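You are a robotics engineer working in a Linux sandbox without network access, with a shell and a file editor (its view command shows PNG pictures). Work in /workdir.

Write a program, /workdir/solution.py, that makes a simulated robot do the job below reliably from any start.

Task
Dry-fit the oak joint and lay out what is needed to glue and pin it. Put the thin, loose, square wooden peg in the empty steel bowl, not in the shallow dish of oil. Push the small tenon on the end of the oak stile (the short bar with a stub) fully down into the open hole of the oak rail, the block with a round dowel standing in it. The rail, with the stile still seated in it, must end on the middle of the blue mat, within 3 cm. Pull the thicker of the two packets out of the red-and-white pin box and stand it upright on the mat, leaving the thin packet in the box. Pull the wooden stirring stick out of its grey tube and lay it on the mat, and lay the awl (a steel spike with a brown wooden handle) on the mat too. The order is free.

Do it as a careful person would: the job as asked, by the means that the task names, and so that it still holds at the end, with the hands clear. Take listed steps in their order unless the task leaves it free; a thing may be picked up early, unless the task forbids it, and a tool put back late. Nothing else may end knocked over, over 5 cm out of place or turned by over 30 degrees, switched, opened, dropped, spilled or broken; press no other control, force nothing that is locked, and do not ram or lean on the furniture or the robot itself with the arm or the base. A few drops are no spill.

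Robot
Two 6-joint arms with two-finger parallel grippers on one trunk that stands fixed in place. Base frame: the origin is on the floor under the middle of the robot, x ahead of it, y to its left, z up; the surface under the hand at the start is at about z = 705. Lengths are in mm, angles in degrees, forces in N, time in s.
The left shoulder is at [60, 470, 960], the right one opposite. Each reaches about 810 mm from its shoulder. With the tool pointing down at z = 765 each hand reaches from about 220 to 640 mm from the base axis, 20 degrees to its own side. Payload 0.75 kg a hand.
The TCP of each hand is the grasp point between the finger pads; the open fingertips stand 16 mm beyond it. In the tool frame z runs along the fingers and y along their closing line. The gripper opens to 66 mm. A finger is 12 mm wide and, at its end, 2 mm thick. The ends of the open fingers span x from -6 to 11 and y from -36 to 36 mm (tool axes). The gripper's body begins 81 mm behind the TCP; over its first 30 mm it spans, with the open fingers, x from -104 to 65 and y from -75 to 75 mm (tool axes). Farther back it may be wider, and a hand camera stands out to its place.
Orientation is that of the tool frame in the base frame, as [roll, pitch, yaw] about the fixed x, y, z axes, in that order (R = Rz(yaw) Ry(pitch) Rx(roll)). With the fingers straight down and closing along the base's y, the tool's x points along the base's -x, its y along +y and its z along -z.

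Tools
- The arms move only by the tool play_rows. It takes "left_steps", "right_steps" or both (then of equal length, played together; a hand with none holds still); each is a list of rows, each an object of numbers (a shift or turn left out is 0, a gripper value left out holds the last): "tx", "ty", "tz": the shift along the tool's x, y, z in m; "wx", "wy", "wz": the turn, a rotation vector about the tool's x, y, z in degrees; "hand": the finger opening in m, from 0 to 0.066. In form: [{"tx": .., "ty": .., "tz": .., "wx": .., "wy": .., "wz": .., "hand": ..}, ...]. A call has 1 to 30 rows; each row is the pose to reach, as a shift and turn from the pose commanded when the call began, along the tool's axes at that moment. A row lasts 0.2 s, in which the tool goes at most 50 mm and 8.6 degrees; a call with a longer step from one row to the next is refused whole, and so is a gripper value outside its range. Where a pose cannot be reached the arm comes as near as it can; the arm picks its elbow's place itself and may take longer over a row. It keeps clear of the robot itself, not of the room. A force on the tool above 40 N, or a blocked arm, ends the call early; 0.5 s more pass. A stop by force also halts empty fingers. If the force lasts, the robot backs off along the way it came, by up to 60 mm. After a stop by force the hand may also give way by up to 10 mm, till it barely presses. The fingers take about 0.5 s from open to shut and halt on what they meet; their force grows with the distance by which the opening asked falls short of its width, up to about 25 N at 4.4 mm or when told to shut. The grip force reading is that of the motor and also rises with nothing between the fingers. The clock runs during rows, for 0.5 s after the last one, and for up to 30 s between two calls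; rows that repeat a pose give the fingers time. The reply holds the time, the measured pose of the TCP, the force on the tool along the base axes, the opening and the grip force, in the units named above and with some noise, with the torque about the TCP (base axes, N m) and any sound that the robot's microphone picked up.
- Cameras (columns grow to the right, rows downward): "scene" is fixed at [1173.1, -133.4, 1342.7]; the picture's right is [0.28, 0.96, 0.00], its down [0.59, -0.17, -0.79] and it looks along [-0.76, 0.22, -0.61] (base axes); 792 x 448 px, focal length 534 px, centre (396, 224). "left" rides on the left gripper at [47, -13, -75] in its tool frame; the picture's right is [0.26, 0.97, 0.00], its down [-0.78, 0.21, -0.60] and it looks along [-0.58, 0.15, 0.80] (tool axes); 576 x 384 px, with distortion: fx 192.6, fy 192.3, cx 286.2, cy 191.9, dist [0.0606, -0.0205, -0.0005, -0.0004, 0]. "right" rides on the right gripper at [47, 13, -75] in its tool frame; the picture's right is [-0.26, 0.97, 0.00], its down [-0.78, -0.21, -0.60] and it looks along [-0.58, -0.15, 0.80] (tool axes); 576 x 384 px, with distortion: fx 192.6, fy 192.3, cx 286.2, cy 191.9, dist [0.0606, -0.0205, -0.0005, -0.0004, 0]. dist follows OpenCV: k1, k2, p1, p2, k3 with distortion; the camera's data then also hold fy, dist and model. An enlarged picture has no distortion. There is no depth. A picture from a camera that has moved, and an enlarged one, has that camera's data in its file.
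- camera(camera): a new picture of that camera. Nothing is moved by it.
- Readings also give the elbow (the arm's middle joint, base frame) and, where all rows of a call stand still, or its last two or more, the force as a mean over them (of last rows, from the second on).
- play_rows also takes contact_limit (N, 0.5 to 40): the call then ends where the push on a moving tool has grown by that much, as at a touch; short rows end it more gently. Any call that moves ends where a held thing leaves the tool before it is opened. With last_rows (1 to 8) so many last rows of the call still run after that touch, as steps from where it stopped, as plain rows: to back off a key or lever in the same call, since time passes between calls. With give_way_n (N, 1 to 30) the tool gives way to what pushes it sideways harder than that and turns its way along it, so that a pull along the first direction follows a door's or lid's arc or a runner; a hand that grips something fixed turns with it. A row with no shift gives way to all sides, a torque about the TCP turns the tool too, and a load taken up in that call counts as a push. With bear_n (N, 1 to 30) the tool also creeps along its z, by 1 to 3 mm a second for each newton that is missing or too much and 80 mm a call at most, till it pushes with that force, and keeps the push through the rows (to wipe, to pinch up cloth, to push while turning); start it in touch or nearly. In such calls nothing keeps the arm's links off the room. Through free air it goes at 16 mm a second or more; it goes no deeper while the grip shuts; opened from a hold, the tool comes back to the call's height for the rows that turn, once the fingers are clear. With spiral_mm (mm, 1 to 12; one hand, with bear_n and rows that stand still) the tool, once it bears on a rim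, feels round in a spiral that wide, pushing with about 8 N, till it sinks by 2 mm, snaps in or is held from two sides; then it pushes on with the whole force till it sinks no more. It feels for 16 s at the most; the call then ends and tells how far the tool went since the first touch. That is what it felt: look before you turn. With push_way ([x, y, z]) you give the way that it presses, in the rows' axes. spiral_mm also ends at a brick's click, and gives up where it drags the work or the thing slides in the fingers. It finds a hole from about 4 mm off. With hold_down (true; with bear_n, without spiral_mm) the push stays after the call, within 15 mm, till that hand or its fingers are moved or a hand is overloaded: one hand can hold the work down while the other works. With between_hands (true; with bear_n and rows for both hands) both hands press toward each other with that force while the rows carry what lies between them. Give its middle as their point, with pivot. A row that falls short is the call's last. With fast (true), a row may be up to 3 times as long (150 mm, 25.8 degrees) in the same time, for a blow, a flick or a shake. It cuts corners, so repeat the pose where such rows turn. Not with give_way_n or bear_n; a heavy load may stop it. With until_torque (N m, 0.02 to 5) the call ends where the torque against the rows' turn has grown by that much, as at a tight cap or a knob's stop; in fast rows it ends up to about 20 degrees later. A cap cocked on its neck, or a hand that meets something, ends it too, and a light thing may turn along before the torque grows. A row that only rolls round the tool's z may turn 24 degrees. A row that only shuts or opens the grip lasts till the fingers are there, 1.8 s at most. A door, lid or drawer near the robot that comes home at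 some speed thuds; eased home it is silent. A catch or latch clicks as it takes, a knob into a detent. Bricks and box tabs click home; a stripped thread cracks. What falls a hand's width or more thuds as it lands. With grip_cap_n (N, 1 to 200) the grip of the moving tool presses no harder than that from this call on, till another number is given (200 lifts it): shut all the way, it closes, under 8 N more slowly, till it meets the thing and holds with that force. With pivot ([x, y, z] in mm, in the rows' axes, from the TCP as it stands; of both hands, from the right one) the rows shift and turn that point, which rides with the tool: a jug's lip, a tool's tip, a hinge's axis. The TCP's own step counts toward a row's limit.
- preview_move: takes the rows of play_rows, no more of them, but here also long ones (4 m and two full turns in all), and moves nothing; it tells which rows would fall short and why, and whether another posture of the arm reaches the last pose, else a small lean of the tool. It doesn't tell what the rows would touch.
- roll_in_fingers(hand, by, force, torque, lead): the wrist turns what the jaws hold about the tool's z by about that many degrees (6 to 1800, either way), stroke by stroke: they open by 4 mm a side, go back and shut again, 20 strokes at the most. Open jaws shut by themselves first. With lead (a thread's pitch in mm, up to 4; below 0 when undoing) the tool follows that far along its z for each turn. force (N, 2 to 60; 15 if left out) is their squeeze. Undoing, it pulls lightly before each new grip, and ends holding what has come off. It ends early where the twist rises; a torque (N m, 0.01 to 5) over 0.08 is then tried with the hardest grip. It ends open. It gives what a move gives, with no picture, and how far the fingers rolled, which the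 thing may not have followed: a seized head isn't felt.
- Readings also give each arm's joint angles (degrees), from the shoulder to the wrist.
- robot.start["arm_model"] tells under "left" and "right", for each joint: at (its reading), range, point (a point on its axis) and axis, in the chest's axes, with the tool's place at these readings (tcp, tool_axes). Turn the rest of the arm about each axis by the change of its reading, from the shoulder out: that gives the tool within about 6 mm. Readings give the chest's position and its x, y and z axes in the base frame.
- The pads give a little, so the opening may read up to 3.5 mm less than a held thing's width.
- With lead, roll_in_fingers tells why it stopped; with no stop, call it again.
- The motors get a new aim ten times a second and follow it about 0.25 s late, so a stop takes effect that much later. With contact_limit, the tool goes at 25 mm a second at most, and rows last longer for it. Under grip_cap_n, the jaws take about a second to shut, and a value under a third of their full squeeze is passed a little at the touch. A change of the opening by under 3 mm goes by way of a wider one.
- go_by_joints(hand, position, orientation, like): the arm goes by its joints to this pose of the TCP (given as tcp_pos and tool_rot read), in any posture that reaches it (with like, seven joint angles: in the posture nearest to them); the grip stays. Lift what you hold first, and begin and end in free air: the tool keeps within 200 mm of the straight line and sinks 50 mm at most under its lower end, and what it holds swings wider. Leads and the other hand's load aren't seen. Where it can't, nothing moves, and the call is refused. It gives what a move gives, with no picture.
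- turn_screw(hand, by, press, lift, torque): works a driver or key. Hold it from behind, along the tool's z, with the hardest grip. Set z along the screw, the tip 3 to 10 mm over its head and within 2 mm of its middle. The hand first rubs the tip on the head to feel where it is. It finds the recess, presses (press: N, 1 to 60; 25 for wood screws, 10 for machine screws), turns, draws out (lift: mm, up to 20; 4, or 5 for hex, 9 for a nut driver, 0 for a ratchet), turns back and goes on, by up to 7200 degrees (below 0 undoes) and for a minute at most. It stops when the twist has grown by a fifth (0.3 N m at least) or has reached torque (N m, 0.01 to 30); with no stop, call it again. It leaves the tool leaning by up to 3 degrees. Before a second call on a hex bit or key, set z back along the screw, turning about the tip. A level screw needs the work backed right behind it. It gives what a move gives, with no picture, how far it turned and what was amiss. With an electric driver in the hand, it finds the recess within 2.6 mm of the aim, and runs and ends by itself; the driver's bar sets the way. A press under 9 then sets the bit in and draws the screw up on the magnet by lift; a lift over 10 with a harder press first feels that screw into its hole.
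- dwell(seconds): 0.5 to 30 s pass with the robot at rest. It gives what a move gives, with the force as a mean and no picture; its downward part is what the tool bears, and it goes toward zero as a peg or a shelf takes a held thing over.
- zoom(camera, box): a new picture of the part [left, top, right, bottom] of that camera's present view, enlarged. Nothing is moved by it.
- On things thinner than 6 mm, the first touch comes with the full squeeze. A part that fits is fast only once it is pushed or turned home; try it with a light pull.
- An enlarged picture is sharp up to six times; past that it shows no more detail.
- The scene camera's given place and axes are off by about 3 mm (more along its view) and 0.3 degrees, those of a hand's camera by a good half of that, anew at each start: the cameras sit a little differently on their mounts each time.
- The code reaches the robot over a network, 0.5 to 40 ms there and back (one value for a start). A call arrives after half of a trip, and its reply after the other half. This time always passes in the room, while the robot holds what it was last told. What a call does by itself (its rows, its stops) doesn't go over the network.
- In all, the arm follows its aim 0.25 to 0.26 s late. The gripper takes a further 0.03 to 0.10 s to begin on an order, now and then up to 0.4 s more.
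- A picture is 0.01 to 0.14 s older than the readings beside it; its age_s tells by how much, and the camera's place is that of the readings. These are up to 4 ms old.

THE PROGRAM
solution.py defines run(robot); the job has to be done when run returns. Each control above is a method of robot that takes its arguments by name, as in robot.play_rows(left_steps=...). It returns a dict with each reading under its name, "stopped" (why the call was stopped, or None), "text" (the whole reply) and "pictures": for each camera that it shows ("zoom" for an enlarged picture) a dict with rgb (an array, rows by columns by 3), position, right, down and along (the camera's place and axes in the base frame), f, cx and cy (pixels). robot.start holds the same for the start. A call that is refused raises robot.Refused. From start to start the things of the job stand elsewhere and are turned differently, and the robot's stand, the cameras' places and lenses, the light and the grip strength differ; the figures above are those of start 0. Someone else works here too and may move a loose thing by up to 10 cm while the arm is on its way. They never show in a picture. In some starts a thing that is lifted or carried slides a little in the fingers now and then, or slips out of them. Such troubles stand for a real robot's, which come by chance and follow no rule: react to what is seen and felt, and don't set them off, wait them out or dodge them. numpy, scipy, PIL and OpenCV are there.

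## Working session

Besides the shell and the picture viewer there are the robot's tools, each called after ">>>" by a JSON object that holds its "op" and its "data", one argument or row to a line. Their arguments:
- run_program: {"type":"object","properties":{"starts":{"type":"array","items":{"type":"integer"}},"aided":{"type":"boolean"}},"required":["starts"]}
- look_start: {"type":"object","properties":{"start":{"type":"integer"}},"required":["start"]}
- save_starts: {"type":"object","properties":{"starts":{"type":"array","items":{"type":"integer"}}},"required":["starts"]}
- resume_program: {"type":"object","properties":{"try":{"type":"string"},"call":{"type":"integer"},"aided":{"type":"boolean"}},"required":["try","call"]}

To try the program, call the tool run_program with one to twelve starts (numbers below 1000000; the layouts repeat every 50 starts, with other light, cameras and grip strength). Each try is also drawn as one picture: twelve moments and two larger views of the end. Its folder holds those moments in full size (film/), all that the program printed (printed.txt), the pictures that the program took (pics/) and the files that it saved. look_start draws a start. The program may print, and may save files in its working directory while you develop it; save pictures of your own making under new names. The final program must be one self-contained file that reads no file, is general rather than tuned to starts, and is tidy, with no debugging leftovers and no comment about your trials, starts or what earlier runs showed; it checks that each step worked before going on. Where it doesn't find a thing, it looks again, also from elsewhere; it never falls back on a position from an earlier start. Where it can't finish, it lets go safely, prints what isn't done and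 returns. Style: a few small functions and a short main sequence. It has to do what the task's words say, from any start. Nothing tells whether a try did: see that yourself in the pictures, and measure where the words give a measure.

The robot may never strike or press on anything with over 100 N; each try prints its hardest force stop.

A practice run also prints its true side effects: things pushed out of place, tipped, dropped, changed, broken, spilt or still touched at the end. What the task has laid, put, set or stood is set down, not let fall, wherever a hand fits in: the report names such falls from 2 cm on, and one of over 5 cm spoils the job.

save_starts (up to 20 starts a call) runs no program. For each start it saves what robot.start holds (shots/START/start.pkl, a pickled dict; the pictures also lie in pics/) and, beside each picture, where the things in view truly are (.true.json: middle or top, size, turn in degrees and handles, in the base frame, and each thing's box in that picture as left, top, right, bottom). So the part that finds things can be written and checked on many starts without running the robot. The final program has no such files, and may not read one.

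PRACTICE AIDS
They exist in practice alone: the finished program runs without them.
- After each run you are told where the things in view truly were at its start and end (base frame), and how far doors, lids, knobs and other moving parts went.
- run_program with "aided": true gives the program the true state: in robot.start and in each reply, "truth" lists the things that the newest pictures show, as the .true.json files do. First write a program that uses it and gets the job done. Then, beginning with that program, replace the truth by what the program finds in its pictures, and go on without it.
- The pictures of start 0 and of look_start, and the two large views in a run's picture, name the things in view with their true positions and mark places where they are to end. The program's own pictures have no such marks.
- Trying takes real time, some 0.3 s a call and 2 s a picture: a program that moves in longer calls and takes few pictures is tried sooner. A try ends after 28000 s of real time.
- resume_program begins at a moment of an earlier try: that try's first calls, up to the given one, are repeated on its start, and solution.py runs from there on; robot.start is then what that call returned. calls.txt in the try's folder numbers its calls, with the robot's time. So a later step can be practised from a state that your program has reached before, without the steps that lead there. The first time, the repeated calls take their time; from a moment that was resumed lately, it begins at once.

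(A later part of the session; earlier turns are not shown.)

```bash
cd /workdir/src; cat s3*.py
```

```text
# ---------------------------------------------------------------- what is known

# Standard deviations of the errors that the filter estimates.
SCENE_ERROR = [2.5, 2.5, 4, 0.25, 0.25, 0.25]
JOINT_ERROR = [0.9, 0.8, 1.2, 2.5, 2.0, 2.8]
SAG_ERROR = [0.4, 0.4, 0.4]
STAND_ERROR = [2.5, 2.5, 1.5]
MOUNT_ERROR = [0.2, 0.2, 0.5, 0.12, 0.12, 0.12]
PLAY_ERROR = np.array([0.9, 0.9, 0.9, 0.25, 0.25, 0.25])
ARM_ERROR = np.r_[JOINT_ERROR, SAG_ERROR, STAND_ERROR, MOUNT_ERROR, PLAY_ERROR]
JOINT, SAG, STAND, MOUNT, PLAY = slice(0, 6), slice(6, 9), slice(9, 12), slice(12, 18), slice(18, 24)
FRESH_DOUBT = np.r_[[0.4] * 9, [4] * 3, [0] * 6, 1.5 * PLAY_ERROR]
ON_SURFACE = [3, 3, 0.3, 0.2, 0.2, 3]
LEANING = [2.5, 2.5, 1.5, 2.5, 2.5, 6]
AGAINST_RIM = [0.6, 0.6, 0.3, 1.5, 1.5, 1.5]
IN_MORTISE = [0.6, 0.6, 1.5, 1, 1, 4]
IN_FINGERS = [3, 0.5, 3, 1, 4, 1]
SURE, FOUND, STILL_THERE, GONE, WELL_SHOWN = 0.62, 0.5, 0.36, 0.24, 0.3
BENCH_POINTS = grid(span(200, 700, 8), span(-420, 300, 8), TABLE)[:, :3, 3]
MOST_ZOOM = {"scene": 6, "left": 2, "right": 2}
CAMERA_SEATS = {"left": (47.15, -12.47, -75.4), "right": (47.15, 12.47, -75.4)}


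class World:
    """The poses of the things and the errors of the arms and cameras, with their covariance."""

    def __init__(self, robot):
        self.robot, self.benches, self.things, self.mounts, self.offsets = robot, {}, {}, {}, {}
        self.tool, self.joints, self.gap, self.latest = {}, {}, {}, []
        self.stowed, self.landmarks = {"packet", "thin packet", "stick"}, set()
        errors = {"scene": SCENE_ERROR, **dict.fromkeys(SIDES, ARM_ERROR), **dict.fromkeys(SHAPES, ON_SURFACE)}
        ends = np.cumsum([len(e) for e in errors.values()])
        self.slots = {name: np.arange(end - len(e), end) for (name, e), end in zip(errors.items(), ends)}
        self.state, self.covariance = np.zeros(ends[-1]), np.diag(np.concatenate(list(errors.values())) ** 2)
        self.bare = np.zeros(len(BENCH_POINTS), bool)
        self.read(robot.start)
        self.first = {camera: View(camera, picture, self.benches) for camera, picture in robot.start["pictures"].items()}
        for side in SIDES:
            self.mounts[side] = inv(self.tool[side]) @ self.first[side].given
            self.mounts[side][:3, 3] = CAMERA_SEATS[side]
            self.offsets[side] = self.tool[side] @ self.mounts[side] @ inv(self.first[side].given)
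            self.state[self.slots[side][MOUNT][:3]] = mount_error(self.first[side], self.mounts[side])

    def read(self, reply):
        """Take over the arms' readings from a reply."""
        for side in SIDES:
            tool = shift(*reply[side + "_tcp_pos"])
            tool[:3, :3] = Rotation.from_euler("xyz", reply[side + "_tool_rot"], degrees=True).as_matrix()
            self.gap[side] = reply[side + "_finger_gap"]
            self.note_tool(side, tool)

    def note_tool(self, side, tool):
        """Take over a reading of the tool's pose; what is known of the hand's play fades as it moves."""
        keep = np.exp(-norm(between(self.tool.get(side, tool), tool) * [1, 1, 1, 4, 4, 4]) / 150)
        self.tool[side], self.joints[side] = tool, backward(side, tool)
        slot = self.slots[side][PLAY]
        self.state[slot] *= keep
        self.covariance[slot] *= keep
        self.covariance[:, slot] *= keep
        self.covariance[slot, slot] += PLAY_ERROR ** 2 * (1 - keep ** 2)

    def joint_error(self, side, joints, state):
        """By how much the joints stand beyond their readings: an offset each, and the sag."""
        error = state[..., self.slots[side]]
        dips = np.radians(np.cumsum(joints[..., [1, 2, 4]], -1) - [80, 90, 90])
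        return error[..., JOINT] + (error[..., SAG] * np.cos(dips)) @ np.eye(6)[[1, 2, 4]]

    def hand_at(self, side, joints, state=None):
        """The true pose of a hand whose joints read so."""
        state = self.state if state is None else state
        error = state[..., self.slots[side]]
        hand = forward(side, joints + self.joint_error(side, joints, state)) @ twist(error[..., PLAY])
        hand[..., :3, 3] += error[..., STAND]
        return hand

    def readings_for(self, side, poses):
        """What the joints have to read for the hand to be truly at the poses."""
        error = self.state[self.slots[side]]
        joints = backward(side, shift(*-error[STAND]) @ poses @ inv(twist(error[PLAY])))
        return joints - self.joint_error(side, joints, self.state)

    def pose(self, name, state=None):
        """The pose of a hand or a thing, for one state of the filter or many."""
        state = self.state if state is None else state
        if name in SIDES:
            return self.hand_at(name, self.joints[name], state)
        self.expect(name)
        carrier, pose, _ = self.things[name]
        centre = shift(*pose[:3, 3])
        pose = centre @ twist(state[..., self.slots[name]]) @ inv(centre) @ pose
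        return pose if carrier is None else self.pose(carrier, state) @ pose

    def camera_pose(self, view, state):
        error = state[..., self.slots[view.camera]]
        if view.camera == "scene":
            return view.given @ twist(error)
        return self.pose(view.camera, state) @ self.mounts[view.camera] @ twist(error[..., MOUNT])

    def carrier(self, name):
        """The hand or the other thing that a thing rides with, if any."""
        return self.things[name][0] if name in self.things else None

    def holder(self, name):
        """The hand that carries a thing, or the thing beneath it, if any."""
        carrier = self.carrier(name)
        return self.holder(carrier) if carrier in SHAPES else carrier

    def riders(self, carrier):
        return [name for name in self.things if self.carrier(name) == carrier]

    def held(self, side):
        return next(iter(self.riders(side)), None)

    def expect(self, *names):
        for name in names:
            if name not in self.things:
                raise Setback(f"the {name} isn't to be seen")

    def missing(self):
        return [name for name in SHAPES if name not in self.things]

    def put(self, name, pose, error=ON_SURFACE, carrier=None):
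        """Believe a thing to be at the pose, riding with a hand or another thing if one is given."""
        slot = self.slots[name]
        self.things[name] = carrier, pose if carrier is None else inv(self.pose(carrier)) @ pose, error
        self.state[slot] = self.covariance[slot] = self.covariance[:, slot] = 0
        self.covariance[slot, slot] = np.square(error)
        self.landmarks.discard(name)
        if carrier in SIDES:
            self.stowed.discard(name)

    def forget(self, name):
        self.things.pop(name, None)
        for rider in self.riders(name):
            self.forget(rider)

    def bodies(self, *without):
        return [(SHAPES[name], self.pose(name)) for name in self.things if name not in without]

    def arm_bodies(self, side):
        upper, fore, _ = links(side, self.joints[side])
        return [(LINK, upper), (LINK, fore), (hand_shape(round(self.gap[side])), self.pose(side))]

    def surroundings(self, *names):
        """The corners of a box round the things, with some room to spare."""
        points = np.vstack([apply(self.pose(name), SHAPES[name].corners) for name in names])
        return block(*np.ptp(points, axis=0) + 30, (points.min(0) + points.max(0)) / 2)

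    def height(self, points):
        """The height of the bench or the mat under the points."""
        if "mat" not in self.things:
            return np.full(points.shape[:-1], TABLE)
        return TABLE + 4.0 * (abs(apply(inv(self.pose("mat")), points)[..., :2]) < [160, 100]).all(-1)

    # -------- learning from pictures

    def look(self, *shots):
        """Take pictures in quick succession, as the arms creep, and learn from them.

        Each shot is a camera and the points round which its picture is enlarged, or None.
        """
        boxes = [(camera, None if points is None else self.zoom_box(camera, points)) for camera, points in shots]
        replies = [self.robot.zoom(camera=camera, box=box) if box else self.robot.camera(camera=camera)
                   for camera, box in boxes]
        views = [View(camera, *reply["pictures"].values(), self.benches) for (camera, _), reply in zip(shots, replies)]
        for view in views:
            if view.camera in SIDES:
                self.note_tool(view.camera, self.offsets[view.camera] @ view.given @ inv(self.mounts[view.camera]))
        self.latest = views
        for view in sorted(views, key=lambda view: view.camera in SIDES):
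            self.learn(view)
        return views

    def zoom_box(self, camera, points):
        """The part of a camera's view round the points; None if they aren't in it."""
        view = self.first[camera]
        view.pose = self.camera_pose(view, self.state)
        spots = view.project(points)[0]
        low, high = np.clip(spots.min(0), 0, view.size), np.clip(spots.max(0), 0, view.size)
        half = view.size / 2 * np.clip(((high - low) / view.size).max(), 1 / MOST_ZOOM[camera], 1)
        middle = np.clip((low + high) / 2, half, view.size - half)
        return [int(v) for v in np.r_[middle - half, middle + half]] if (high > low).all() else None

    def aim(self, view):
        view.pose = self.camera_pose(view, self.state)
        if view in self.latest:
            view.bodies = self.arm_bodies("left") + self.arm_bodies("right") + [(BEAM, BEAM_POSE)]

    def learn(self, view):
        """Correct the filter by the things that a new picture shows in their places."""
        prior = self.state.copy()
        fit = self.appraise(view)
        if view.camera in SIDES and fit < SURE:
            fit = self.align(view, 0 * FRESH_DOUBT, fit)
            if fit < FOUND:
                self.align(view, FRESH_DOUBT, max(fit + 0.15, FOUND))
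        self.refine([view], [name for name in self.things if view.support[name][0] > STILL_THERE], prior)
        for name, (score, shown) in view.support.items():
            if view.camera == "scene" and shown > WELL_SHOWN:
                (self.landmarks.add if score > FOUND else self.landmarks.discard)(name)
        pixels, seen = view.pixels(BENCH_POINTS, view.cover(self.bodies()))
        self.bare |= seen & (view.colour("bench")[pixels] > 0.55)

    def check(self, name, views):
        """How well the views bear out a thing's pose, and how much of it they show."""
        pose, breadth = self.pose(name), np.median(np.ptp(SHAPES[name].corners, axis=0))
        views = [view for view in views if breadth * view.focal[0] > 9 * norm((pose - view.pose)[:3, 3])]
        if not views:
            return 0, 0
        score, shown = support(name, pose[None], views, [view.cover(self.bodies(name)) for view in views], 2.5)
        return score[0] * (shown[0] + 0.1) / max(shown[0], 0.1), shown[0]

    def appraise(self, view):
        """Check each thing against a view; tell how well the landmarks in it fit, on the whole."""
        self.aim(view)
        view.support = {name: self.check(name, [view]) for name in self.things}
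        view.landmarks = [name for name, (_, shown) in view.support.items()
                          if name in self.landmarks and shown > 0.2 and not self.holder(name)]
        weights = [view.support[name][1] * SHAPES[name].radius for name in view.landmarks]
        return np.average([SURE] + [view.support[name][0] for name in view.landmarks], weights=[5] + weights)

    def align(self, view, doubt, enough):
        """Search for the hand camera's pose, with that much more doubt in the arm; keep it if it fits well enough."""
        slot, before = self.slots[view.camera], self.state
        root = np.linalg.cholesky(self.covariance[np.ix_(slot, slot)] + np.diag(doubt ** 2))
        cover = view.cover(self.bodies(*(name for name in self.things if not self.holder(name))))

        def spread(state, noise):
            states = np.tile(state, (len(noise), 1))
            states[:, slot] += noise @ root.T
            return states

        def merit(states, slack):
            moves = view.pose @ inv(self.camera_pose(view, states))
            return sum(np.prod(support(name, moves @ self.pose(name), [view], [cover], slack), 0) * SHAPES[name].radius
                       for name in view.landmarks)

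        self.state = climb(merit, before, spread, ((1.2, 12), (0.6, 7), (0.35, 4), (0.2, 3), (0.1, 2)), 400, len(slot))[1]
        fit = self.appraise(view)
        if fit > enough:
            self.covariance[slot, slot] += doubt ** 2
            return fit
        self.state = before
        return self.appraise(view)

    def refine(self, views, names, prior):
        """Fit the outlines of the things to the views: an iterated, outlier-proof filter step."""
        views = [view for view in views if view.camera == "scene" or view in self.latest]
        if not names or not views:
            self.state = prior
            return
        unit = np.eye(len(self.state))
        for name in names:
            carrier, _, error = self.things[name]
            self.covariance[self.slots[name], self.slots[name]] += np.square(error) * (0.05 if carrier in SIDES else 0.005)
        for reach in (9, 6, 4, 3, 2, 2):
            parts, probes = [], self.state + np.vstack([0 * self.state, 0.01 * unit])
            for view in views:
                self.aim(view)
                camera, bodies = inv(self.camera_pose(view, probes)), self.bodies()
                for name in names:
                    offsets, slope, weight = view.edge_offsets(name, self.pose(name), bodies, reach)
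                    seen = camera @ self.pose(name, probes)
                    parts.append((offsets, slope @ between(seen[0], seen[1:]).T * 100, weight))
            offsets, slope, weight = (np.concatenate(p) for p in zip(*parts))
            step = 0 * self.state
            for scale in reach / np.arange(1, 5):
                weighted = slope.T * weight / (1 + ((offsets - slope @ step) / scale) ** 2) / 5
                system = unit + self.covariance @ weighted @ slope
                step = np.linalg.solve(system, self.covariance @ weighted @ offsets + prior - self.state)
            self.state = self.state + step
        covariance = np.linalg.solve(system, self.covariance)
        self.covariance = (covariance + covariance.T) / 2
        for view in views:
            self.aim(view)

    # -------- finding things

    def lying(self, name, views):
        """The poses in which a thing may lie on a free part of the bench, where its colour shows."""
        rest = resting(name)[:2 if name == "stile" else 1]
        spots = grid(span(190, 820, 6), span(-450, 480, 6), TABLE)
        spots[:, 2, 3] = self.height(spots[:, :3, 3])
        middles = spots[:, :3, 3] + [0, 0, rest[0, 2, 3]]
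        probes = grid((-60, 60), (-60, 60))[:, None, :3, 3] if name == "mat" else np.zeros((1, 1, 3))
        fits, seen = sum(np.array([view.colour(name)[pixels] * seen, seen]).sum(1)
                         for view in views for pixels, seen in [view.pixels(middles + probes)])
        fits /= seen + 0.01
        for shape, pose in self.bodies("mat", name) if name != "mat" else []:
            fits *= (abs(apply(inv(pose), middles) - shape.centre) > np.ptp(shape.corners, axis=0) / 2).any(1)
        full_turn = {"bowl": 0, "tube": 0, "rail": 350, "stile": 350, "awl": 350}.get(name, 175)
        yaws = turn("z", span(0, full_turn, 5 if name in ("mat", "stick") else 10))
        return chain(spots[np.argsort(-fits)[:np.clip((fits > 0.25).sum(), 1, 4000)]], yaws, rest)

    def nested(self, name):
        """The poses in which a thing may sit on or in another one, their error, and that other thing."""
        def within(length, width, height, yaws):
            return chain(grid(span(-length, length, 3), span(-width, width, 3), height), turn("z", yaws))

        nests = []
        if name == "peg":
            nests = [(within(72, 27, 25, span(0, 170, 10)), ON_SURFACE, "rail"),
                     (within(15, 15, -11, span(0, 170, 10)), LEANING, "bowl")]
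        elif name in ("packet", "thin packet"):
            length, width, height = SHAPES[name].corners.max(0)
            nests = [(within(62 - length, 39.5 - width, height - 33.5, span(-10, 10, 5)), ON_SURFACE, "box")]
        elif name == "stile":
            nests = [(chain(shift(z=span(0, 21, 3)), SEATS), IN_MORTISE, "rail")]
        elif name == "stick":
            leans = span(3, 15, 1)
            leaning = shift(16, 0, 55) @ turn("y", leans) @ shift(z=100 - 106 / np.cos(np.radians(leans)))
            nests = [(chain(turn("z", span(0, 357, 3)), leaning, turn("y", 90)), AGAINST_RIM, "tube")]
        return [(self.pose(carrier) @ poses, error, carrier) for poses, error, carrier in nests if carrier in self.things]

    def find(self, name, views, enough=FOUND):
        """Search the views for a thing; tell whether it was found."""
        covers = [view.cover(self.bodies("mat", name)) for view in views]
        finds = []
        for poses, error, carrier in self.nested(name):
            score, pose = best_pose(name, poses, views, covers, scatter(error))
            finds.append((score + 0.15 * (name in self.stowed), pose, error, carrier))
        if max([find[0] for find in finds], default=0) < SURE:
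            taken = [np.where(cover < 1e4, 0, cover) for cover in covers]
            score, pose = best_pose(name, self.lying(name, views), views, taken, scatter(ON_SURFACE))
            finds.append((score - 0.05 * bool(finds), pose, ON_SURFACE, None))
        score, *whereabouts = max(finds, key=lambda find: find[0])
        if score > enough:
            self.put(name, *whereabouts)
            self.landmarks.add(name)
            self.refine(views, [name], self.state)
        return score > enough

    def nearby(self, name):
        """The poses round its believed one that a thing could have on what it stands on."""
        pose, carrier = self.pose(name), self.carrier(name)
        nests = [poses for poses, _, base in self.nested(name) if base == carrier]
        if nests:
            return nests[0]
        middle, offsets = shift(*pose[:3, 3]), span(-42, 42, 6)
        return chain(middle, grid(offsets, offsets), turn("z", span(0, 350, 10)), inv(middle) @ pose)

    def track(self, name, views):
        """Search closely for a thing that has slid in the fingers, or isn't quite where it was believed to be."""
        covers = [view.cover(self.bodies(name)) for view in views]
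        pose, (carrier, _, error), corners = self.pose(name), self.things[name], SHAPES[name].corners
        before, in_sight = support(name, pose[None], views, covers, 1.5)

        def slid(poses):
            return norm(apply(poses - pose, corners), axis=-1).max(-1)

        def merit(poses, slack):
            score, shown = support(name, poses, views, covers, slack)
            return score * np.minimum(1.1 * shown / (in_sight + 1e-9), 1) - 0.004 * np.minimum(slid(poses), 20)

        spread = scatter(error, self.pose(carrier) if carrier else np.eye(4))
        moves = [climb(merit, pose, spread, ((4, 7), (2, 5), (1, 3.5), (0.5, 2), (0.2, 1.5)), 300)[1]]
        if not self.holder(name):
            moves.append(best_pose(name, self.nearby(name), views, covers, spread)[1])
        scores = merit(np.array(moves), 1.5)
        moved = moves[scores.argmax()]
        if slid(moved) > 2.5 and scores.max() > max(before[0] + 0.06, STILL_THERE):
            self.put(name, moved, error, carrier)
            self.refine(views, [name], self.state)

    def check_ends(self, views):
        """The rail's outline is much the same end for end: turn it round if the other end has the dark hole."""
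        if "rail" not in self.things or self.holder("rail") or self.carrier("stile") == "rail":
            return
        turned, lighter = self.pose("rail") @ turn("z", [0, 180]), []
        spots = apply(turned @ MORTISE, grid((-3, 0, 3), (-3, 0, 3))[:, :3, 3])
        for view in (view for view in views if self.check("rail", [view])[0] > STILL_THERE):
            pixels, seen = view.pixels(spots, view.cover(self.bodies("rail")))
            if seen.all():
                lighter.append(view.tone[pixels][..., 0].mean(1) @ [1, -1])
        if lighter and np.mean(lighter) > 0.15:
            riders = [(name, self.pose(name)) for name in self.riders("rail")]
            self.put("rail", turned[1])
            for name, pose in riders:
                self.put(name, pose, carrier="rail")

    def review(self, views, names=()):
        """Check the named things closely and the others in passing; search anew for those in doubt."""
        self.check_ends(views)
        for name in (name for name in SHAPES if name in self.things):
            score, shown = self.check(name, [view for view in views if name in names or view.camera == "scene"])
            if shown > WELL_SHOWN and score < SURE if name in names else shown > 0.5 and score < STILL_THERE:
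                self.track(name, views)
                score = self.check(name, views)[0]
                if score < STILL_THERE and not self.holder(name) and not self.find(name, views):
                    if score < GONE or name in names:
                        self.forget(name)
```

```bash
cd /workdir/src; cat s4*.py s5*.py
```

```text
# ---------------------------------------------------------------- moving an arm

ROW_KEYS = ("tx", "ty", "tz", "wx", "wy", "wz")
WIDE_OPEN, APPROACH = 66, 55
CRUISING_HEIGHT = TABLE + 150


def opening(width):
    return int(min(width + 16, WIDE_OPEN))


def leads(joints):
    """The joints stick, the more the farther the arm reaches: by how much an aim has to lead each, down and up."""
    upper, fore = np.sin(np.radians(np.cumsum(joints[1:3]) + [ELBOW_OFFSET, 0]))
    return np.array([[-0.17, -0.8 - 2.1 * upper - 0.65 * fore, -0.85, -0.12, -0.33, -0.12],
                     [0.17, 0.9 - 0.7 * upper - 0.8 * fore, 0.2, 0.12, 0.18, 0.12]])


class Arm:
    """Moves one arm along joint paths, making up for the friction in its joints."""

    def __init__(self, world, side):
        self.world, self.side, self.aim, self.width = world, side, None, 0
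        self.home = tool_pose((150, 250, 1040), -70) if side == "left" else tool_pose((150, -250, 1040), 70)

    @property
    def joints(self):
        return self.world.joints[self.side]

    @property
    def pose(self):
        return self.world.pose(self.side)

    def reset_aim(self):
        """Command the present pose outright, so that the next rows start from a known aim."""
        tool = self.world.tool[self.side]
        angles = Rotation.from_matrix(tool[:3, :3]).as_euler("xyz", degrees=True)
        self.aim = self.joints
        self.world.read(self.world.robot.go_by_joints(
            hand=self.side, position=tool[:3, 3].tolist(), orientation=angles.tolist()))

    def play(self, aims, gap=None, **options):
        """Command the joint angles, a row for each."""
        for first in range(0, len(aims), 20):
            batch = np.clip(aims[first:first + 20], -JOINT_STOP, JOINT_STOP)
            steps = between(forward(self.side, self.aim), forward(self.side, batch)) / [1000, 1000, 1000, 1, 1, 1]
            rows = [dict(zip(ROW_KEYS, step), **({} if gap is None else {"hand": gap / 1000})) for step in steps.tolist()]
            reply = self.world.robot.play_rows(**{self.side + "_steps": rows}, **options)
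            self.world.read(reply)
            self.aim = batch[-1]
            if reply["stopped"] or "out of reach" in reply["text"]:
                self.reset_aim()
            if reply["stopped"]:
                raise Setback(f"the {self.side} arm was stopped: {reply['stopped']}")

    def subdivide(self, path, pace):
        """Fill in a joint path, so that the tool goes at most pace mm and 6 degrees in a step."""
        dense = []
        for a, b in zip(path, path[1:]):
            poses = forward(self.side, np.linspace(a, b, 9))
            steps = between(poses[:-1], poses[1:]) * 8
            count = max(norm(steps[:, :3], axis=1).max() / pace, norm(steps[:, 3:], axis=1).max() / 6, abs(b - a).max() / 8)
            dense += list(np.linspace(a, b, int(count) + 2)[1:])
        return dense

    def follow(self, path, pace, gap=None):
        """Move the joints through the path, with each aim leading its joint by the friction."""
        here, lead, aims = self.joints, self.aim - self.joints, [self.aim]
        for joints in self.subdivide([here, *path], pace):
            (low, high), fading = leads(joints), np.exp(-abs(joints - here) / 10)
            low, high = low + np.minimum(lead - low, 0) * fading, high + np.maximum(lead - high, 0) * fading
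            here, lead = joints, np.clip(lead + [3, 8, 3, 3, 3, 3] * (joints - here), low, high)
            aims.append(joints + lead)
        self.play(self.subdivide(aims, 45), gap)

    def slide(self, pose, pace=10, gap=None):
        """Move the hand in a straight line."""
        step = between(self.pose, pose)
        shares = np.linspace(0, 1, int(norm(step) / pace) + 2)[1:, None]
        self.follow(self.world.readings_for(self.side, self.pose @ twist(shares * step)), 2 * pace, gap)

    def settle(self, pose, tolerance=1.2, rounds=4, gap=None):
        """Correct the aim until the readings put the hand at the pose."""
        for _ in range(rounds):
            if norm(between(self.pose, pose)) > tolerance:
                self.follow([self.world.readings_for(self.side, pose)], 10, gap)

    def slopes(self, point):
        """How far a point that rides with the hand moves for a degree of waist, shoulder and elbow."""
        moved = self.world.hand_at(self.side, self.joints + 0.01 * np.eye(6)[:3]) @ inv(self.pose)
        return (apply(moved, point[None])[:, 0] - point).T * 100

    def nudge(self, degrees, rows=1):
        """Change the aims of waist, shoulder and elbow alone, so that the wrist stays stuck where it is."""
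        self.play(np.linspace(self.aim, self.aim + np.r_[degrees, 0, 0, 0], rows + 1)[1:])

    def fingers(self, gap):
        self.play([self.aim] * 3, gap)
        return self.world.gap[self.side]

    def let_go(self, width):
        """Open the fingers and draw back."""
        self.fingers(opening(width))
        self.slide(self.pose @ shift(z=-APPROACH))
        self.fingers(WIDE_OPEN)

    def back_off(self):
        """Get clear of the things after a setback: upward with a load, else along the fingers."""
        self.has_lost()
        if self.pose[2, 3] < CRUISING_HEIGHT:
            self.slide(shift(z=40) @ self.pose if self.world.held(self.side) else self.pose @ shift(z=-40))

    def has_lost(self):
        """Tell whether the held thing has left the fingers, and forget its place if so."""
        name = self.world.held(self.side)
        if name and self.world.gap[self.side] < self.width - min(self.width / 2, 7):
            self.world.forget(name)
            return True
        return False

    def travel(self, pose, gap=None):
        """Take the hand to the pose, over the top of what stands on the bench."""
        goal, room = self.world.readings_for(self.side, pose), Room(self.world, self.side)
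        if leeway(goal) < -5:
            raise Setback(f"the {self.side} arm doesn't reach its goal")
        best = max(self.routes(goal, room), key=lambda route: room.along(self.subdivide(route, 25)))
        if room.along(self.subdivide(best, 25)) < -3:
            raise Setback(f"the {self.side} arm has no free way")
        self.follow(best[1:], 30, gap)

    def routes(self, goal, room):
        """Joint paths from here to the goal, the more direct ones first."""
        start, end = forward(self.side, self.joints), forward(self.side, goal)
        if norm(between(start, end) * [1, 1, 1, 2, 2, 2]) < 100:
            yield [self.joints, goal]
        for height, inward in product(CRUISING_HEIGHT + span(0, 140, 70), (0, 0.5, -0.5)):
            tops = []
            for pose in (start, end):
                rise, toward = max(height - room.lowest(pose), 0), (shoulder(self.side) - pose[:3, 3])[:2]
                tops.append(backward(self.side, shift(*toward / norm(toward) * inward * rise, rise) @ pose))
            if leeway(np.array(tops)).min() > min(0, leeway(self.joints), leeway(goal)) - 1:
                yield [self.joints, *tops, goal]
        yield [self.joints, goal]

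    def park(self):
        if norm(between(self.pose, self.home)) > 60:
            self.travel(self.home)
            self.reset_aim()


class Room:
    """What one hand, and the thing in it, has to keep clear of."""

    def __init__(self, world, side):
        self.world, self.side = world, side
        carried = [name for name in world.things if world.holder(name) == side]
        self.load = [(hand_shape(round(world.gap[side])), np.eye(4))]
        self.load += [(SHAPES[name], inv(world.pose(side)) @ world.pose(name)) for name in carried]
        others = world.bodies("mat", *carried) + world.arm_bodies(SIDES[side == "left"]) + [(BEAM, BEAM_POSE)]
        self.points = np.vstack([apply(pose, shape.points[::2]) for shape, pose in others])

    def lowest(self, hand):
        return min(apply(hand @ pose, shape.corners)[:, 2].min() for shape, pose in self.load)

    def clearance(self, joints):
        hand = self.world.hand_at(self.side, joints)
        bodies = [(shape, hand @ pose) for shape, pose in self.load] + [(LINK, links(self.side, joints)[1])]
        return min(self.lowest(hand) - TABLE, *(shape.distance(apply(inv(pose), self.points)) for shape, pose in bodies))

    def along(self, path):
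        """The least clearance on a path, up to an ample 25 mm; less is needed near its ends."""
        ends = np.minimum(np.arange(len(path)) + 1, np.arange(len(path))[::-1])
        rooms = np.array([self.clearance(joints) for joints in path])
        return np.minimum(rooms + np.maximum(20 - 5 * ends, 0) * (rooms > 0), 25).min()


# ---------------------------------------------------------------- choosing grips and places

NEVER = 1e6
STRAINED_ELBOW = 51  # stretched farther with the heavy packet, the arm's friction reads like a collision
# For each thing: (points to grip, turns that put the closing line along y and the hand over z,
# width there, how far the fingertips go past the point, extra cost).
HOLDS = {
    "peg": [([(x, 0, 0) for x in (0, -10, 10)], turn("x", span(0, 270, 90)), 10, (2,), 0)],
    "rail": [([(x, 0, 6) for x in (0, -10, 10)], [np.eye(4)], 60, (16, 10), 0),
             ([(40, 0, 45)], [turn("z", 90)], 10, (12,), 30)],
    "stile": [([(x, 0, 0) for x in (-12, -25, -38)], turn("x", [0, 180]), 40, (11, 7), 0),
              ([(x, 0, 0) for x in (-12, -25, -38)], turn("x", [90, 270]), 30, (15, 7), 0)],
    "packet": [([(x, 0, 36) for x in span(-36, 36, 6)], [np.eye(4)], 44, (5,), 0),
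               ([(x, 0, 25) for x in span(-24, 24, 12)], [np.eye(4)], 44, (12,), 0)],
    "stick": [([(x, 0, 0) for x in (0, -30, 30, -55, 55, -75, 75)], turn("x", [0, 180]), 16, (9, 5, 2), 0)],
    "awl": [([(x, 0, 0) for x in (-35, -45)], turn("x", span(-30, 30, 7.5)), 37, (13, 9, 6), 0),
            ([(7, 0, 0)], turn("x", span(-48, 48, 8)), 15, (9, 6, 4), 6),
            ([(x, 0, 0) for x in (22, 45)], turn("x", span(-45, 45, 7.5)), 5, (7, 4), 12)],
}
BALANCE = {"peg": (0, 0.02), "rail": (0, 0.15), "stile": (-12, 0.03), "packet": (0, 0.15),
           "stick": (0, 0.02), "awl": (-35, 0.03)}


@lru_cache(maxsize=None)
def grips(name):
    """The ways to grip a thing, as arrays: the tool's pose in its axes, its width, and a cost."""
    found, (balance, lever) = [], BALANCE[name]
    for points, turns, width, depths, extra in HOLDS[name]:
        for point, axes, yaw, lean, depth in product(points, turns, (0, 180), span(-60, 60, 7.5), depths):
            past = (depth - 7 * abs(np.sin(np.radians(lean)))) / np.cos(np.radians(lean))
            pose = shift(*point) @ axes @ tool_pose((0, 0, 0), yaw, lean) @ shift(-4, 0, past - 17)
            room = hand_shape(WIDE_OPEN + 4).distance(apply(inv(pose), SHAPES[name].points[::3]))
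            if room > 3:
                found.append((pose, width, extra + lever * abs(point[0] - balance) + 4 * (1 - depth / depths[0])))
    return [np.array(column) for column in zip(*found)]


def squeeze_cost(room, ample, grace=0):
    """Nothing for ample room, more as it gets tight, and NEVER for a touch deeper than the grace."""
    return np.where(room + grace < 0.5, NEVER, 5 * np.maximum(1 - room / ample, 0) ** 2 + 4 * np.maximum(-room, 0))


def posture_cost(world, side, poses, width, grace=0):
    """How awkward the tool poses are for an arm; NEVER if out of reach or too near the bench or the robot."""
    joints = world.readings_for(side, poses)
    room = leeway(joints)
    cost = np.where(room + grace < 2, NEVER, 20 / (np.maximum(room, 0) + 2) + 6 * np.maximum(-room, 0))
    cost += 6 * (1 + poses[..., 2, 2]) + (joints[..., 3] / 90) ** 2 + (joints[..., 5] / 120) ** 2
    shape, chosen = hand_shape(opening(width)), cost < NEVER
    points = np.vstack([shape.corners, shape.edge[::3]])
    x, z = (poses[chosen][:, axis] @ np.c_[points, np.ones(len(points))].T for axis in (0, 2))
    cost[chosen] += squeeze_cost(np.maximum(x - 170, abs(z - 813) - 20).min(1) - 12, 20, 2 * grace)
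    cost[chosen] += squeeze_cost(z[:, points[:, 2] < 0].min(1) - TABLE - 10, 15, 2 * grace)
    cost[chosen] += squeeze_cost(z.min(1) - world.height(poses[chosen][:, :3, 3]), 1, grace)
    return cost


def crowding(clouds, pose, width, grace=0):
    """How tight it is for the hand among the point clouds, on its way in and as the fingers close."""
    poses, shape = inv(pose @ shift(z=np.array([0, -20, -APPROACH]))), hand_shape(opening(width), opening(width) - width)
    near = [cloud for cloud in clouds if norm(cloud[::20] - pose[:3, 3], axis=1).min() < 260]
    return sum(squeeze_cost(shape.distance(apply(poses, cloud).reshape(-1, 3)), 10, grace) for cloud in near)


def clouds(world, *without):
    """Points on each of the other things that stand on the bench."""
    return [apply(pose, shape.points[::2]) for shape, pose in world.bodies("mat", *without, *filter(world.holder, SHAPES))]


def cheapest(costs, extra, count=1, limit=250):
    """The (total, index) pairs with the least sum of a known cost and a slowly computed extra one."""
    best = []
    for index in np.argsort(costs)[:limit]:
        if costs[index] >= (best[-1][0] if len(best) == count else NEVER):
            break
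        best = sorted(best + [(costs[index] + extra(index), index)])[:count]
    return [pair for pair in best if pair[0] < NEVER]


def shuffled(costs, whim):
    """The costs with some chance in them once whim is above zero, so that a second try differs from the first."""
    return costs + np.random.default_rng(whim).random(len(costs)) * 3 * min(whim, 3)


def spaced(world, name, poses, ample):
    """The poses that leave room between a thing and the others, and what they cost."""
    others = cKDTree(np.vstack(clouds(world, name, *world.riders(name)))[:, :2])
    outline = np.vstack([SHAPES[name].corners[::4], SHAPES[name].skin[:40]])
    room = others.query(apply(poses, outline)[..., :2], distance_upper_bound=60)[0].min(1)
    if room.max() <= 8:
        raise Setback(f"there is no room for the {name}")
    return poses[room > 8], squeeze_cost(room[room > 8], ample) + squeeze_cost(room[room > 8] - 7.5, 12)


def mat_margin(world, name, poses):
    """How far inside the mat's edges a thing would lie."""
    corners = apply(inv(world.pose("mat")) @ poses, SHAPES[name].corners)
    return ([160, 100] - abs(corners[..., :2])).min((-1, -2))


def seating_cost(world, rails):
    """For each pose of the rail, how hard it would be to bring the stile there, directly or by a stopover."""
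    holds, widths, costs = grips("stile")
    some = (holds[:, 0, 2] > 0.4) & (widths == 40) & (costs < 0.5)
    best = np.full(len(rails), 100.0)
    for side in SIDES if "stile" in world.things and world.carrier("stile") != "rail" else ():
        picks = posture_cost(world, side, world.pose("stile") @ holds[some], 40)
        picks = np.minimum(picks, np.where(holds[some, 0, 2] < 0.65, 20, NEVER))
        seats = posture_cost(world, side, chain(rails, SEATS, holds[some]), 40, -3).reshape(len(rails), -1, len(picks))
        best = np.minimum(best, (seats + picks).min((1, 2)))
    return best


def goals(world, name):
    """The poses in which a thing may end, and what they cost."""
    yaws = turn("z", span(0, 345, 15))
    if name == "stile":
        return world.pose("rail") @ SEATS, np.zeros(len(SEATS))
    if name == "peg":
        poses = chain(shift(*world.pose("bowl")[:2, 3], TABLE + 9), yaws, resting(name))
        return poses, np.zeros(len(poses))
    top = shift(*world.pose("mat")[:2, 3], TABLE + 4) @ turn("z", heading(world.pose("mat")))
    if name == "rail":
        poses, costs = spaced(world, name, chain(top, grid((-8, 0, 8), (-8, 0, 8)), yaws, resting(name)), 35)
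        return poses, costs + 0.3 * norm((poses - top)[:, :2, 3], axis=1) + seating_cost(world, poses)
    poses = chain(top, grid(span(-140, 140, 10), span(-80, 80, 10)), yaws)
    poses, costs = spaced(world, name, poses[mat_margin(world, name, poses) > (-3 if name == "stick" else 4)], 35)
    costs += 2 * squeeze_cost(mat_margin(world, name, poses) + 4, 20) + 4 - norm((poses - top)[:, :2, 3], axis=1) / 40
    drops = np.array([0, 4, 8] if name == "stick" else [0])
    rests = chain(shift(z=drops), resting(name))
    return chain(poses, rests), (costs[:, None] + np.repeat(drops / 4, len(resting(name)))).ravel()


def sample(count, most):
    return np.random.default_rng(0).permutation(count)[:most]


def free_places(world, name):
    """Places on the bench, seen to be bare, where a thing would have room; and what they cost."""
    places = chain(grid(span(290, 530, 30), span(-300, 150, 30), TABLE), turn("z", span(0, 330, 30)))
    places, costs = spaced(world, name, places, 60)
    footprint = apply(places, block(*np.ptp(SHAPES[name].corners, axis=0) + 50))[..., :2]
    bare = cKDTree(BENCH_POINTS[world.bare, :2]).query(footprint)[0].max(1) < 14
    chosen = np.flatnonzero(bare)[np.argsort(costs[bare])[:500]]
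    return places[chosen], costs[chosen]


def onward_cost(world, name, poses):
    """What it would cost to take a thing from each of the poses to its goal."""
    (ends, end_costs), (holds, widths, hold_costs) = goals(world, name), grips(name)
    some, tried, onward = sample(len(ends), 200), sample(len(holds), 400), np.full(len(poses), 200.0)
    for side in SIDES:
        last = posture_cost(world, side, ends[some, None] @ holds[tried], widths.max()) + end_costs[some, None]
        last = last.min(0, initial=NEVER) + hold_costs[tried]
        best = np.argsort(last)[:min(60, (last < NEVER).sum())]
        if len(best):
            first = posture_cost(world, side, poses[:, None] @ holds[tried[best]], widths.max())
            onward = np.minimum(onward, (first + last[best]).min(1))
    return onward


def stopovers(world, name):
    """The poses in which a thing may be laid on the bench in between, and what they cost."""
    (places, costs), rests = free_places(world, name), resting(name)
    costs, kinds = np.outer(costs, np.ones(len(rests))), rests[:1] if name == "awl" else rests
    with suppress(Setback):
        costs += onward_cost(world, name, chain(places, kinds)).reshape(-1, len(kinds))
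    return chain(places, rests), costs.ravel()


def placing(world, side, name, holds, widths, hold_costs, ends, end_costs, grace=0):
    """The cheapest pair of a grip and an end pose, as (cost, index of the grip, end pose); or None."""
    some = sample(len(ends), 150000 // len(holds))
    hands = ends[some, None] @ holds
    costs = posture_cost(world, side, hands, max(widths), grace) + end_costs[some, None] + hold_costs
    if name == "packet":
        costs += squeeze_cost(world.readings_for(side, hands)[..., 2] - STRAINED_ELBOW, 10, grace)
    others, hands = clouds(world, name, *world.riders(name)), hands.reshape(-1, 4, 4)
    for cost, index in cheapest(costs.ravel(), lambda k: crowding(others, hands[k], widths[k % len(holds)], grace)):
        return cost, index % len(holds), ends[some[index // len(holds)]]


def picking(world, side, name, grace=0, whim=0):
    """The best grips that an arm can take on a thing where it is, as (cost, index) pairs."""
    holds, widths, costs = grips(name)
    hands, others = world.pose(name) @ holds, clouds(world, name)
    for width in np.unique(widths):
        no_way_in = posture_cost(world, side, hands @ shift(z=-APPROACH), width, 2.5 * grace) >= NEVER
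        costs = costs + np.where(widths == width, posture_cost(world, side, hands, width, grace) + NEVER * no_way_in, 0)
    return cheapest(shuffled(costs, whim), lambda k: crowding(others, hands[k], widths[k], grace), 100, 500)


def choose_grip(world, name, whim=0):
    """The arm, the grip, the thing's width there and the grace needed, to take it to its goal or a stopover."""
    holds, widths, _ = grips(name)
    for grace in (0, 2, 4):
        picks = {side: picking(world, side, name, grace, whim) for side in SIDES}
        for targets in (goals, stopovers):
            ends, plans = targets(world, name), []
            for side in (side for side in SIDES if picks[side]):
                costs, chosen = (np.array(column) for column in zip(*picks[side]))
                plan = placing(world, side, name, holds[chosen], widths[chosen], costs, *ends, grace)
                plans += [(plan[0], side, chosen[plan[1]])] if plan else []
            if plans:
                _, side, index = min(plans)
                return side, holds[index], widths[index], grace
    raise Setback(f"no arm can take the {name}")


def choose_place(world, side, name, width, whim=0):
    """Where to set down the held thing, whether that is its goal, and the grace needed."""
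    hold = inv(world.pose(name)) @ world.pose(side)
    for grace, targets in product((1, 3), (goals, stopovers)):
        ends, costs = targets(world, name)
        plan = placing(world, side, name, hold[None], [width], 0, ends, shuffled(costs, whim), grace)
        if plan:
            return plan[2], targets is goals, grace
    raise Setback(f"there is no place to set down the {name}")


def choose_spare_place(world, side, name, width):
    """A pose of the hand that lays the held thing on the bench, if need be swivelling it in the fingers."""
    swivels = span(-60, 60, 10)
    holds = inv(world.pose(name)) @ world.pose(side) @ shift(4, 0, 10) @ turn("y", swivels) @ shift(-4, 0, -10)
    plan = placing(world, side, name, holds, [width] * len(holds), abs(swivels), *stopovers(world, name), 3)
    if not plan:
        raise Setback(f"there is no place to put the {name} aside")
    return plan[2] @ holds[plan[1]]


def come_to_rest(world, name, pose):
    """Where a thing will lie that is let go at the pose."""
    if name in ("stick", "awl"):
        return shift(*pose[:2, 3], world.height(pose[None, :3, 3])[0]) @ turn("z", heading(pose)) @ resting(name)[0]
    return pose
```

```bash
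cd /workdir/src; cat s6*.py; cat ../dev/mk.py
```

```text
# ---------------------------------------------------------------- the work

JOINERY, SUPPLIES = ("peg", "rail", "stile"), ("packet", "stick", "awl")
ORDER = JOINERY + SUPPLIES
DESTINATION = {"peg": "bowl", "stile": "rail"}
LIFT = {"packet": 100, "stick": 135}
BENCH_PARTS = [block(330, 380, 130, (x, y, TABLE + 55)) for x in (370, 640) for y in (-170, 190)]
LOOKOUTS = [("right", (290, -150, 1020)), ("left", (380, 170, 1030)), ("left", (540, 290, 1000)),
            ("right", (480, -220, 960)), ("right", (300, -60, 930)), ("left", (440, 120, 960))]
ATTEMPTS, ROUNDS, PECKS = 4, 3, 8


class Worker:
    """Looks for the things and moves them with both arms."""

    def __init__(self, robot):
        self.world, self.unseen, self.setbacks = World(robot), set(), dict.fromkeys(ORDER, 0)
        self.mishaps = Setback, robot.Refused, ValueError
        self.arms = {side: Arm(self.world, side) for side in SIDES}
        for arm in self.arms.values():
            arm.reset_aim()

    def arm(self, side):
        """One arm to work with, after the other has got out of its way."""
        self.arms[SIDES[side == "left"]].park()
        return self.arms[side]

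    def park(self):
        for arm in self.arms.values():
            arm.park()

    def survey(self, lookouts=0, names=()):
        """Look over the bench, from ever more places, until all things are known; check the named ones closely."""
        world, views = self.world, []
        self.park()
        for stage, (side, point) in enumerate([(None, None), *LOOKOUTS]):
            if side is None:
                views += world.look(*(("scene", part) for part in BENCH_PARTS))
            elif not world.held(side):
                self.arm(side).travel(tool_pose(point), WIDE_OPEN)
                views += world.look((side, None), (side, block(200, 300, 1, (point[0] + 60, point[1], TABLE))))
            world.review(views, names)
            for name in world.missing():
                world.find(name, views, SURE if stage < lookouts else FOUND)
            if stage >= lookouts and self.unseen.issuperset(world.missing()):
                break
        self.unseen = set(world.missing())

    def look_anew(self, name):
        """Doubt all that is believed, and search for the thing from scratch unless it is in a hand."""
        if not self.world.holder(name):
            self.world.forget(name)
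        self.survey(2, SHAPES)

    def need(self, *names):
        """Search for what has got lost; these things must be known."""
        self.unseen -= set(names)
        if not self.unseen.issuperset(self.world.missing()):
            self.survey()
        self.world.expect(*names)

    def watch(self, arm, names, wide=False):
        """Look closely at things, and see that they are where they are believed to be."""
        world, points = self.world, self.world.surroundings(*names)
        world.review(world.look(*[(arm.side, None)] * wide, ("scene", points), (arm.side, points)), names)
        world.expect(*names)

    def confirm(self, arm, name, hand, width, grace):
        """See that a planned pose of the hand is still within reach and free."""
        if max(posture_cost(self.world, arm.side, hand[None], width, grace + 2.5)[0],
               crowding(clouds(self.world, name), hand, width, grace + 2.5)) >= NEVER:
            raise Setback(f"the hand no longer fits at the {name}")

    def take_hold(self, name):
        """Grip a thing where it is, and tell the arm that holds it."""
        world = self.world
        if name != "peg" and name in JOINERY and world.carrier("peg") == "rail":
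            raise Setback("the peg still lies on the rail")
        side, hold, width, grace = choose_grip(world, name, self.setbacks[name])
        arm, planned = self.arm(side), world.pose(name) @ hold

        def aim(wide):
            self.watch(arm, [name], wide)
            if norm(between(planned, world.pose(name) @ hold) * [1, 1, 1, 2, 2, 2]) > 25:
                raise Setback(f"the {name} has moved")
            self.confirm(arm, name, world.pose(name) @ hold, width, grace)
            return world.pose(name) @ hold

        arm.travel(planned @ shift(z=-APPROACH), WIDE_OPEN)
        arm.slide(aim(True) @ shift(z=-28))
        hand = aim(False)
        arm.settle(hand @ shift(z=-28), gap=opening(width))
        self.grasp(arm, name, hand, width)
        world.put(name, arm.pose @ twist(between(arm.pose, hand) * [1, 0, 1, 0, 1, 0]) @ inv(hold), IN_FINGERS, side)
        arm.width = width
        return arm

    def pick_up(self, name):
        arm, axis = self.take_hold(name), self.world.pose(name)[:3, 0]
        way = axis * np.sign(axis[2]) if abs(axis[2]) > 0.9 else np.array([0, 0, 1])
        arm.slide(shift(*way * LIFT.get(name, 50)) @ arm.pose)
        self.check_hold(arm, name)

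    def grasp(self, arm, name, hand, width):
        """Shut the fingers on a thing, a little higher up if they catch something beside it too."""
        for rise in (0, 2.5, 5):
            arm.slide(shift(z=rise) @ hand, 5, opening(width))
            arm.settle(shift(z=rise) @ hand, 1.8)
            if norm(between(arm.pose, hand)[:3]) > 10:
                break
            gap = arm.fingers(0)
            if width - min(width / 2, 7) < gap < width + 0.8:
                return
            arm.fingers(opening(width))
            if gap < width:
                break
        arm.let_go(width)
        raise Setback(f"the fingers missed the {name}")

    def check_hold(self, arm, name):
        """Make sure that the thing is still in the fingers, and see how it sits there."""
        if arm.has_lost():
            raise Setback(f"the {name} has slipped out of the fingers")
        self.watch(arm, [name])

    def hand_for(self, arm, name, pose, height=0):
        """The pose of the hand that holds the thing so high over the pose."""
        return shift(z=height) @ pose @ inv(self.world.pose(name)) @ arm.pose

    def set_down(self, name):
        world, arm = self.world, self.arm(self.world.holder(name))
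        pose, final, grace = choose_place(world, arm.side, name, arm.width, self.setbacks[name])
        base = DESTINATION.get(name, "mat")
        seating, planned = final and name == "stile", world.pose(base)
        arm.travel(self.hand_for(arm, name, pose, APPROACH))
        self.check_hold(arm, name)
        self.watch(arm, [base] if final else [name], wide=True)
        if final:
            moved = world.pose(base) @ inv(planned) if seating else shift(*(world.pose(base) - planned)[:2, 3])
            if norm((moved @ pose - pose)[:3, 3]) > 15:
                raise Setback(f"the {base} has moved")
            pose = moved @ pose
        self.confirm(arm, name, self.hand_for(arm, name, pose), arm.width, grace)
        if seating:
            self.insert(arm, inv(world.pose(base)) @ pose)
            self.push_home(arm)
        else:
            arm.slide(self.hand_for(arm, name, pose, 14))
            self.check_hold(arm, name)
            arm.slide(self.hand_for(arm, name, pose, -1), 4)
            nest = (LEANING, base) if final and name == "peg" else ()
            self.release(arm, name, come_to_rest(world, name, pose), *nest)

    def release(self, arm, name, *whereabouts):
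        """Let go of a thing, and see how it has come to lie."""
        self.world.put(name, *whereabouts)
        arm.let_go(arm.width)
        self.watch(arm, [name])

    def push_home(self, arm):
        """Push the held stile, whose tenon is in the mortise, down on to the rail, and let go."""
        world = self.world
        seat = min(SEATS, key=lambda seat: norm(between(world.pose("rail") @ seat, world.pose("stile"))))
        arm.slide(self.hand_for(arm, "stile", world.pose("rail") @ seat, -4), 4)
        self.watch(arm, ["stile", "rail"])
        seat = world.pose("rail") @ seat
        self.release(arm, "stile", shift(z=max((world.pose("stile") - seat)[2, 3], 0)) @ seat, IN_MORTISE, "rail")

    def insert(self, arm, seat):
        """Feed the tenon into the mortise by sight, trying again if it lands on the rim."""
        world = self.world

        def hand(height):
            return self.hand_for(arm, "stile", world.pose("rail") @ seat, height)

        for miss in range(PECKS):
            arm.slide(hand(TENON_LENGTH + 22))
            self.watch(arm, ["stile", "rail"])
            above = world.readings_for(arm.side, hand(TENON_LENGTH)) - [0, 0.9, 0, 0, 0, 0]
            arm.follow([above], 5)
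            self.watch(arm, ["stile", "rail"])
            entered = self.peck(arm, 0.3 * miss * np.array([np.cos(2.4 * miss), np.sin(2.4 * miss), 0]))
            world.put("rail", world.pose("rail"))
            if entered:
                return
        arm.slide(hand(TENON_LENGTH + 22))
        raise Setback("the tenon doesn't go into the mortise")

    def peck(self, arm, aside):
        """Line the tenon up with waist and elbow, lower it with the shoulder, and tell whether it went in."""
        def tip():
            return (self.world.pose("stile") @ shift(TENON_TIP))[:3, 3]

        mouth = (self.world.pose("rail") @ MORTISE)[:3, 3] + aside
        if norm(mouth - tip()) > 20:
            raise Setback("the tenon isn't over the mortise")
        for _ in range(30):
            slopes = arm.slopes(tip())
            way = mouth - tip()
            if norm(way - slopes[:, 1] * way[2] / slopes[2, 1]) < 0.5 or way[2] > -1:
                break
            arm.nudge(np.clip(0.7 * np.linalg.solve(slopes, way), -0.12, 0.12) * [1, 0, 1])
        arm.nudge([0, (way[2] - 2) / slopes[2, 1], 0], 6)
        arm.nudge(np.linalg.solve(slopes, [0, 0, -8]), 4)
        return tip()[2] < mouth[2] - 4.5

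    def done(self, name):
        world = self.world
        base = DESTINATION.get(name, "mat")
        if name not in world.things or base not in world.things or world.holder(name):
            return False
        pose = inv(world.pose(base)) @ world.pose(name)
        if name == "peg":
            return norm(pose[:2, 3]) < 35 and pose[2, 3] < 10
        if name == "stile":
            return pose[2, 0] < -0.98 and norm(pose[:2, 3] - MORTISE[:2, 3]) < 5 and pose[2, 3] < SEATS[0, 2, 3] + 2
        if name == "rail":
            return norm(pose[:2, 3]) < 22
        lowest = apply(pose, SHAPES[name].corners)[:, 2].min()
        return mat_margin(world, name, world.pose(name)) > -12 and lowest < 8 and (name != "packet" or pose[2, 2] > 0.98)

    def undone(self):
        return [name for name in ORDER if not self.done(name)]

    def put_aside(self, arm):
        """Lay what the hand holds on a free part of the bench."""
        name = self.world.held(arm.side)
        if name:
            hand = choose_spare_place(self.world, arm.side, name, arm.width)
            self.arm(arm.side).travel(shift(z=LIFT.get(name, APPROACH)) @ hand)
            arm.slide(hand, 5)
            self.world.forget(name)
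            arm.let_go(arm.width)

    def attempt(self, step, *arguments):
        """Tell whether a step went through; if not, get the hands clear."""
        try:
            step(*arguments)
            return True
        except self.mishaps as reason:
            print(reason)
        for arm in self.arms.values():
            with suppress(*self.mishaps):
                arm.back_off()
        return False

    def move(self, name):
        """Take a thing one step toward its goal."""
        self.need(name, DESTINATION.get(name, "mat"))
        if self.world.holder(name):
            self.set_down(name)
        elif self.done(name):
            return
        elif name == "stile" and self.world.carrier(name) == "rail":
            self.push_home(self.take_hold(name))
        else:
            self.pick_up(name)

    def bring(self, name):
        """Take a thing to its goal, trying again after each setback; end with empty hands and tell whether it is there."""
        limit = self.setbacks[name] + ATTEMPTS
        for _ in range(4 * ATTEMPTS):
            if not self.done(name) and self.setbacks[name] < limit and not self.attempt(self.move, name):
                self.setbacks[name] += 1
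                if self.setbacks[name] % 2 == 0:
                    self.attempt(self.look_anew, name)
        for arm in self.arms.values():
            any(self.attempt(self.put_aside, arm) for _ in range(ATTEMPTS))
        return self.done(name)


def run(robot):
    worker = Worker(robot)
    worker.attempt(worker.survey, 2, SHAPES)
    for rounds_left in reversed(range(ROUNDS)):
        for name in (*JOINERY, "rail", *SUPPLIES):
            if not worker.bring(name) and name in JOINERY and rounds_left:
                break
        if worker.attempt(worker.survey, 0, ORDER) and not worker.undone():
            break
    worker.attempt(worker.park)
    if worker.undone():
        print("Not done:", ", ".join(worker.undone()))
import glob,sys
src=''.join(open(f).read() for f in sorted(glob.glob('/workdir/src/s[0-9]_*.py')))
if 'final' not in sys.argv:
    src+=open('/workdir/dev/hooks.py').read().replace('#COMMON',open('/workdir/dev/common.py').read())
    for a in sys.argv[1:]: src+='\n'+(open(a).read() if a.endswith('.py') else a)+'\n'
open('/workdir/solution.py','w').write(src)
compile(src,'s','exec'); print(src.count('\n'),'lines')
```

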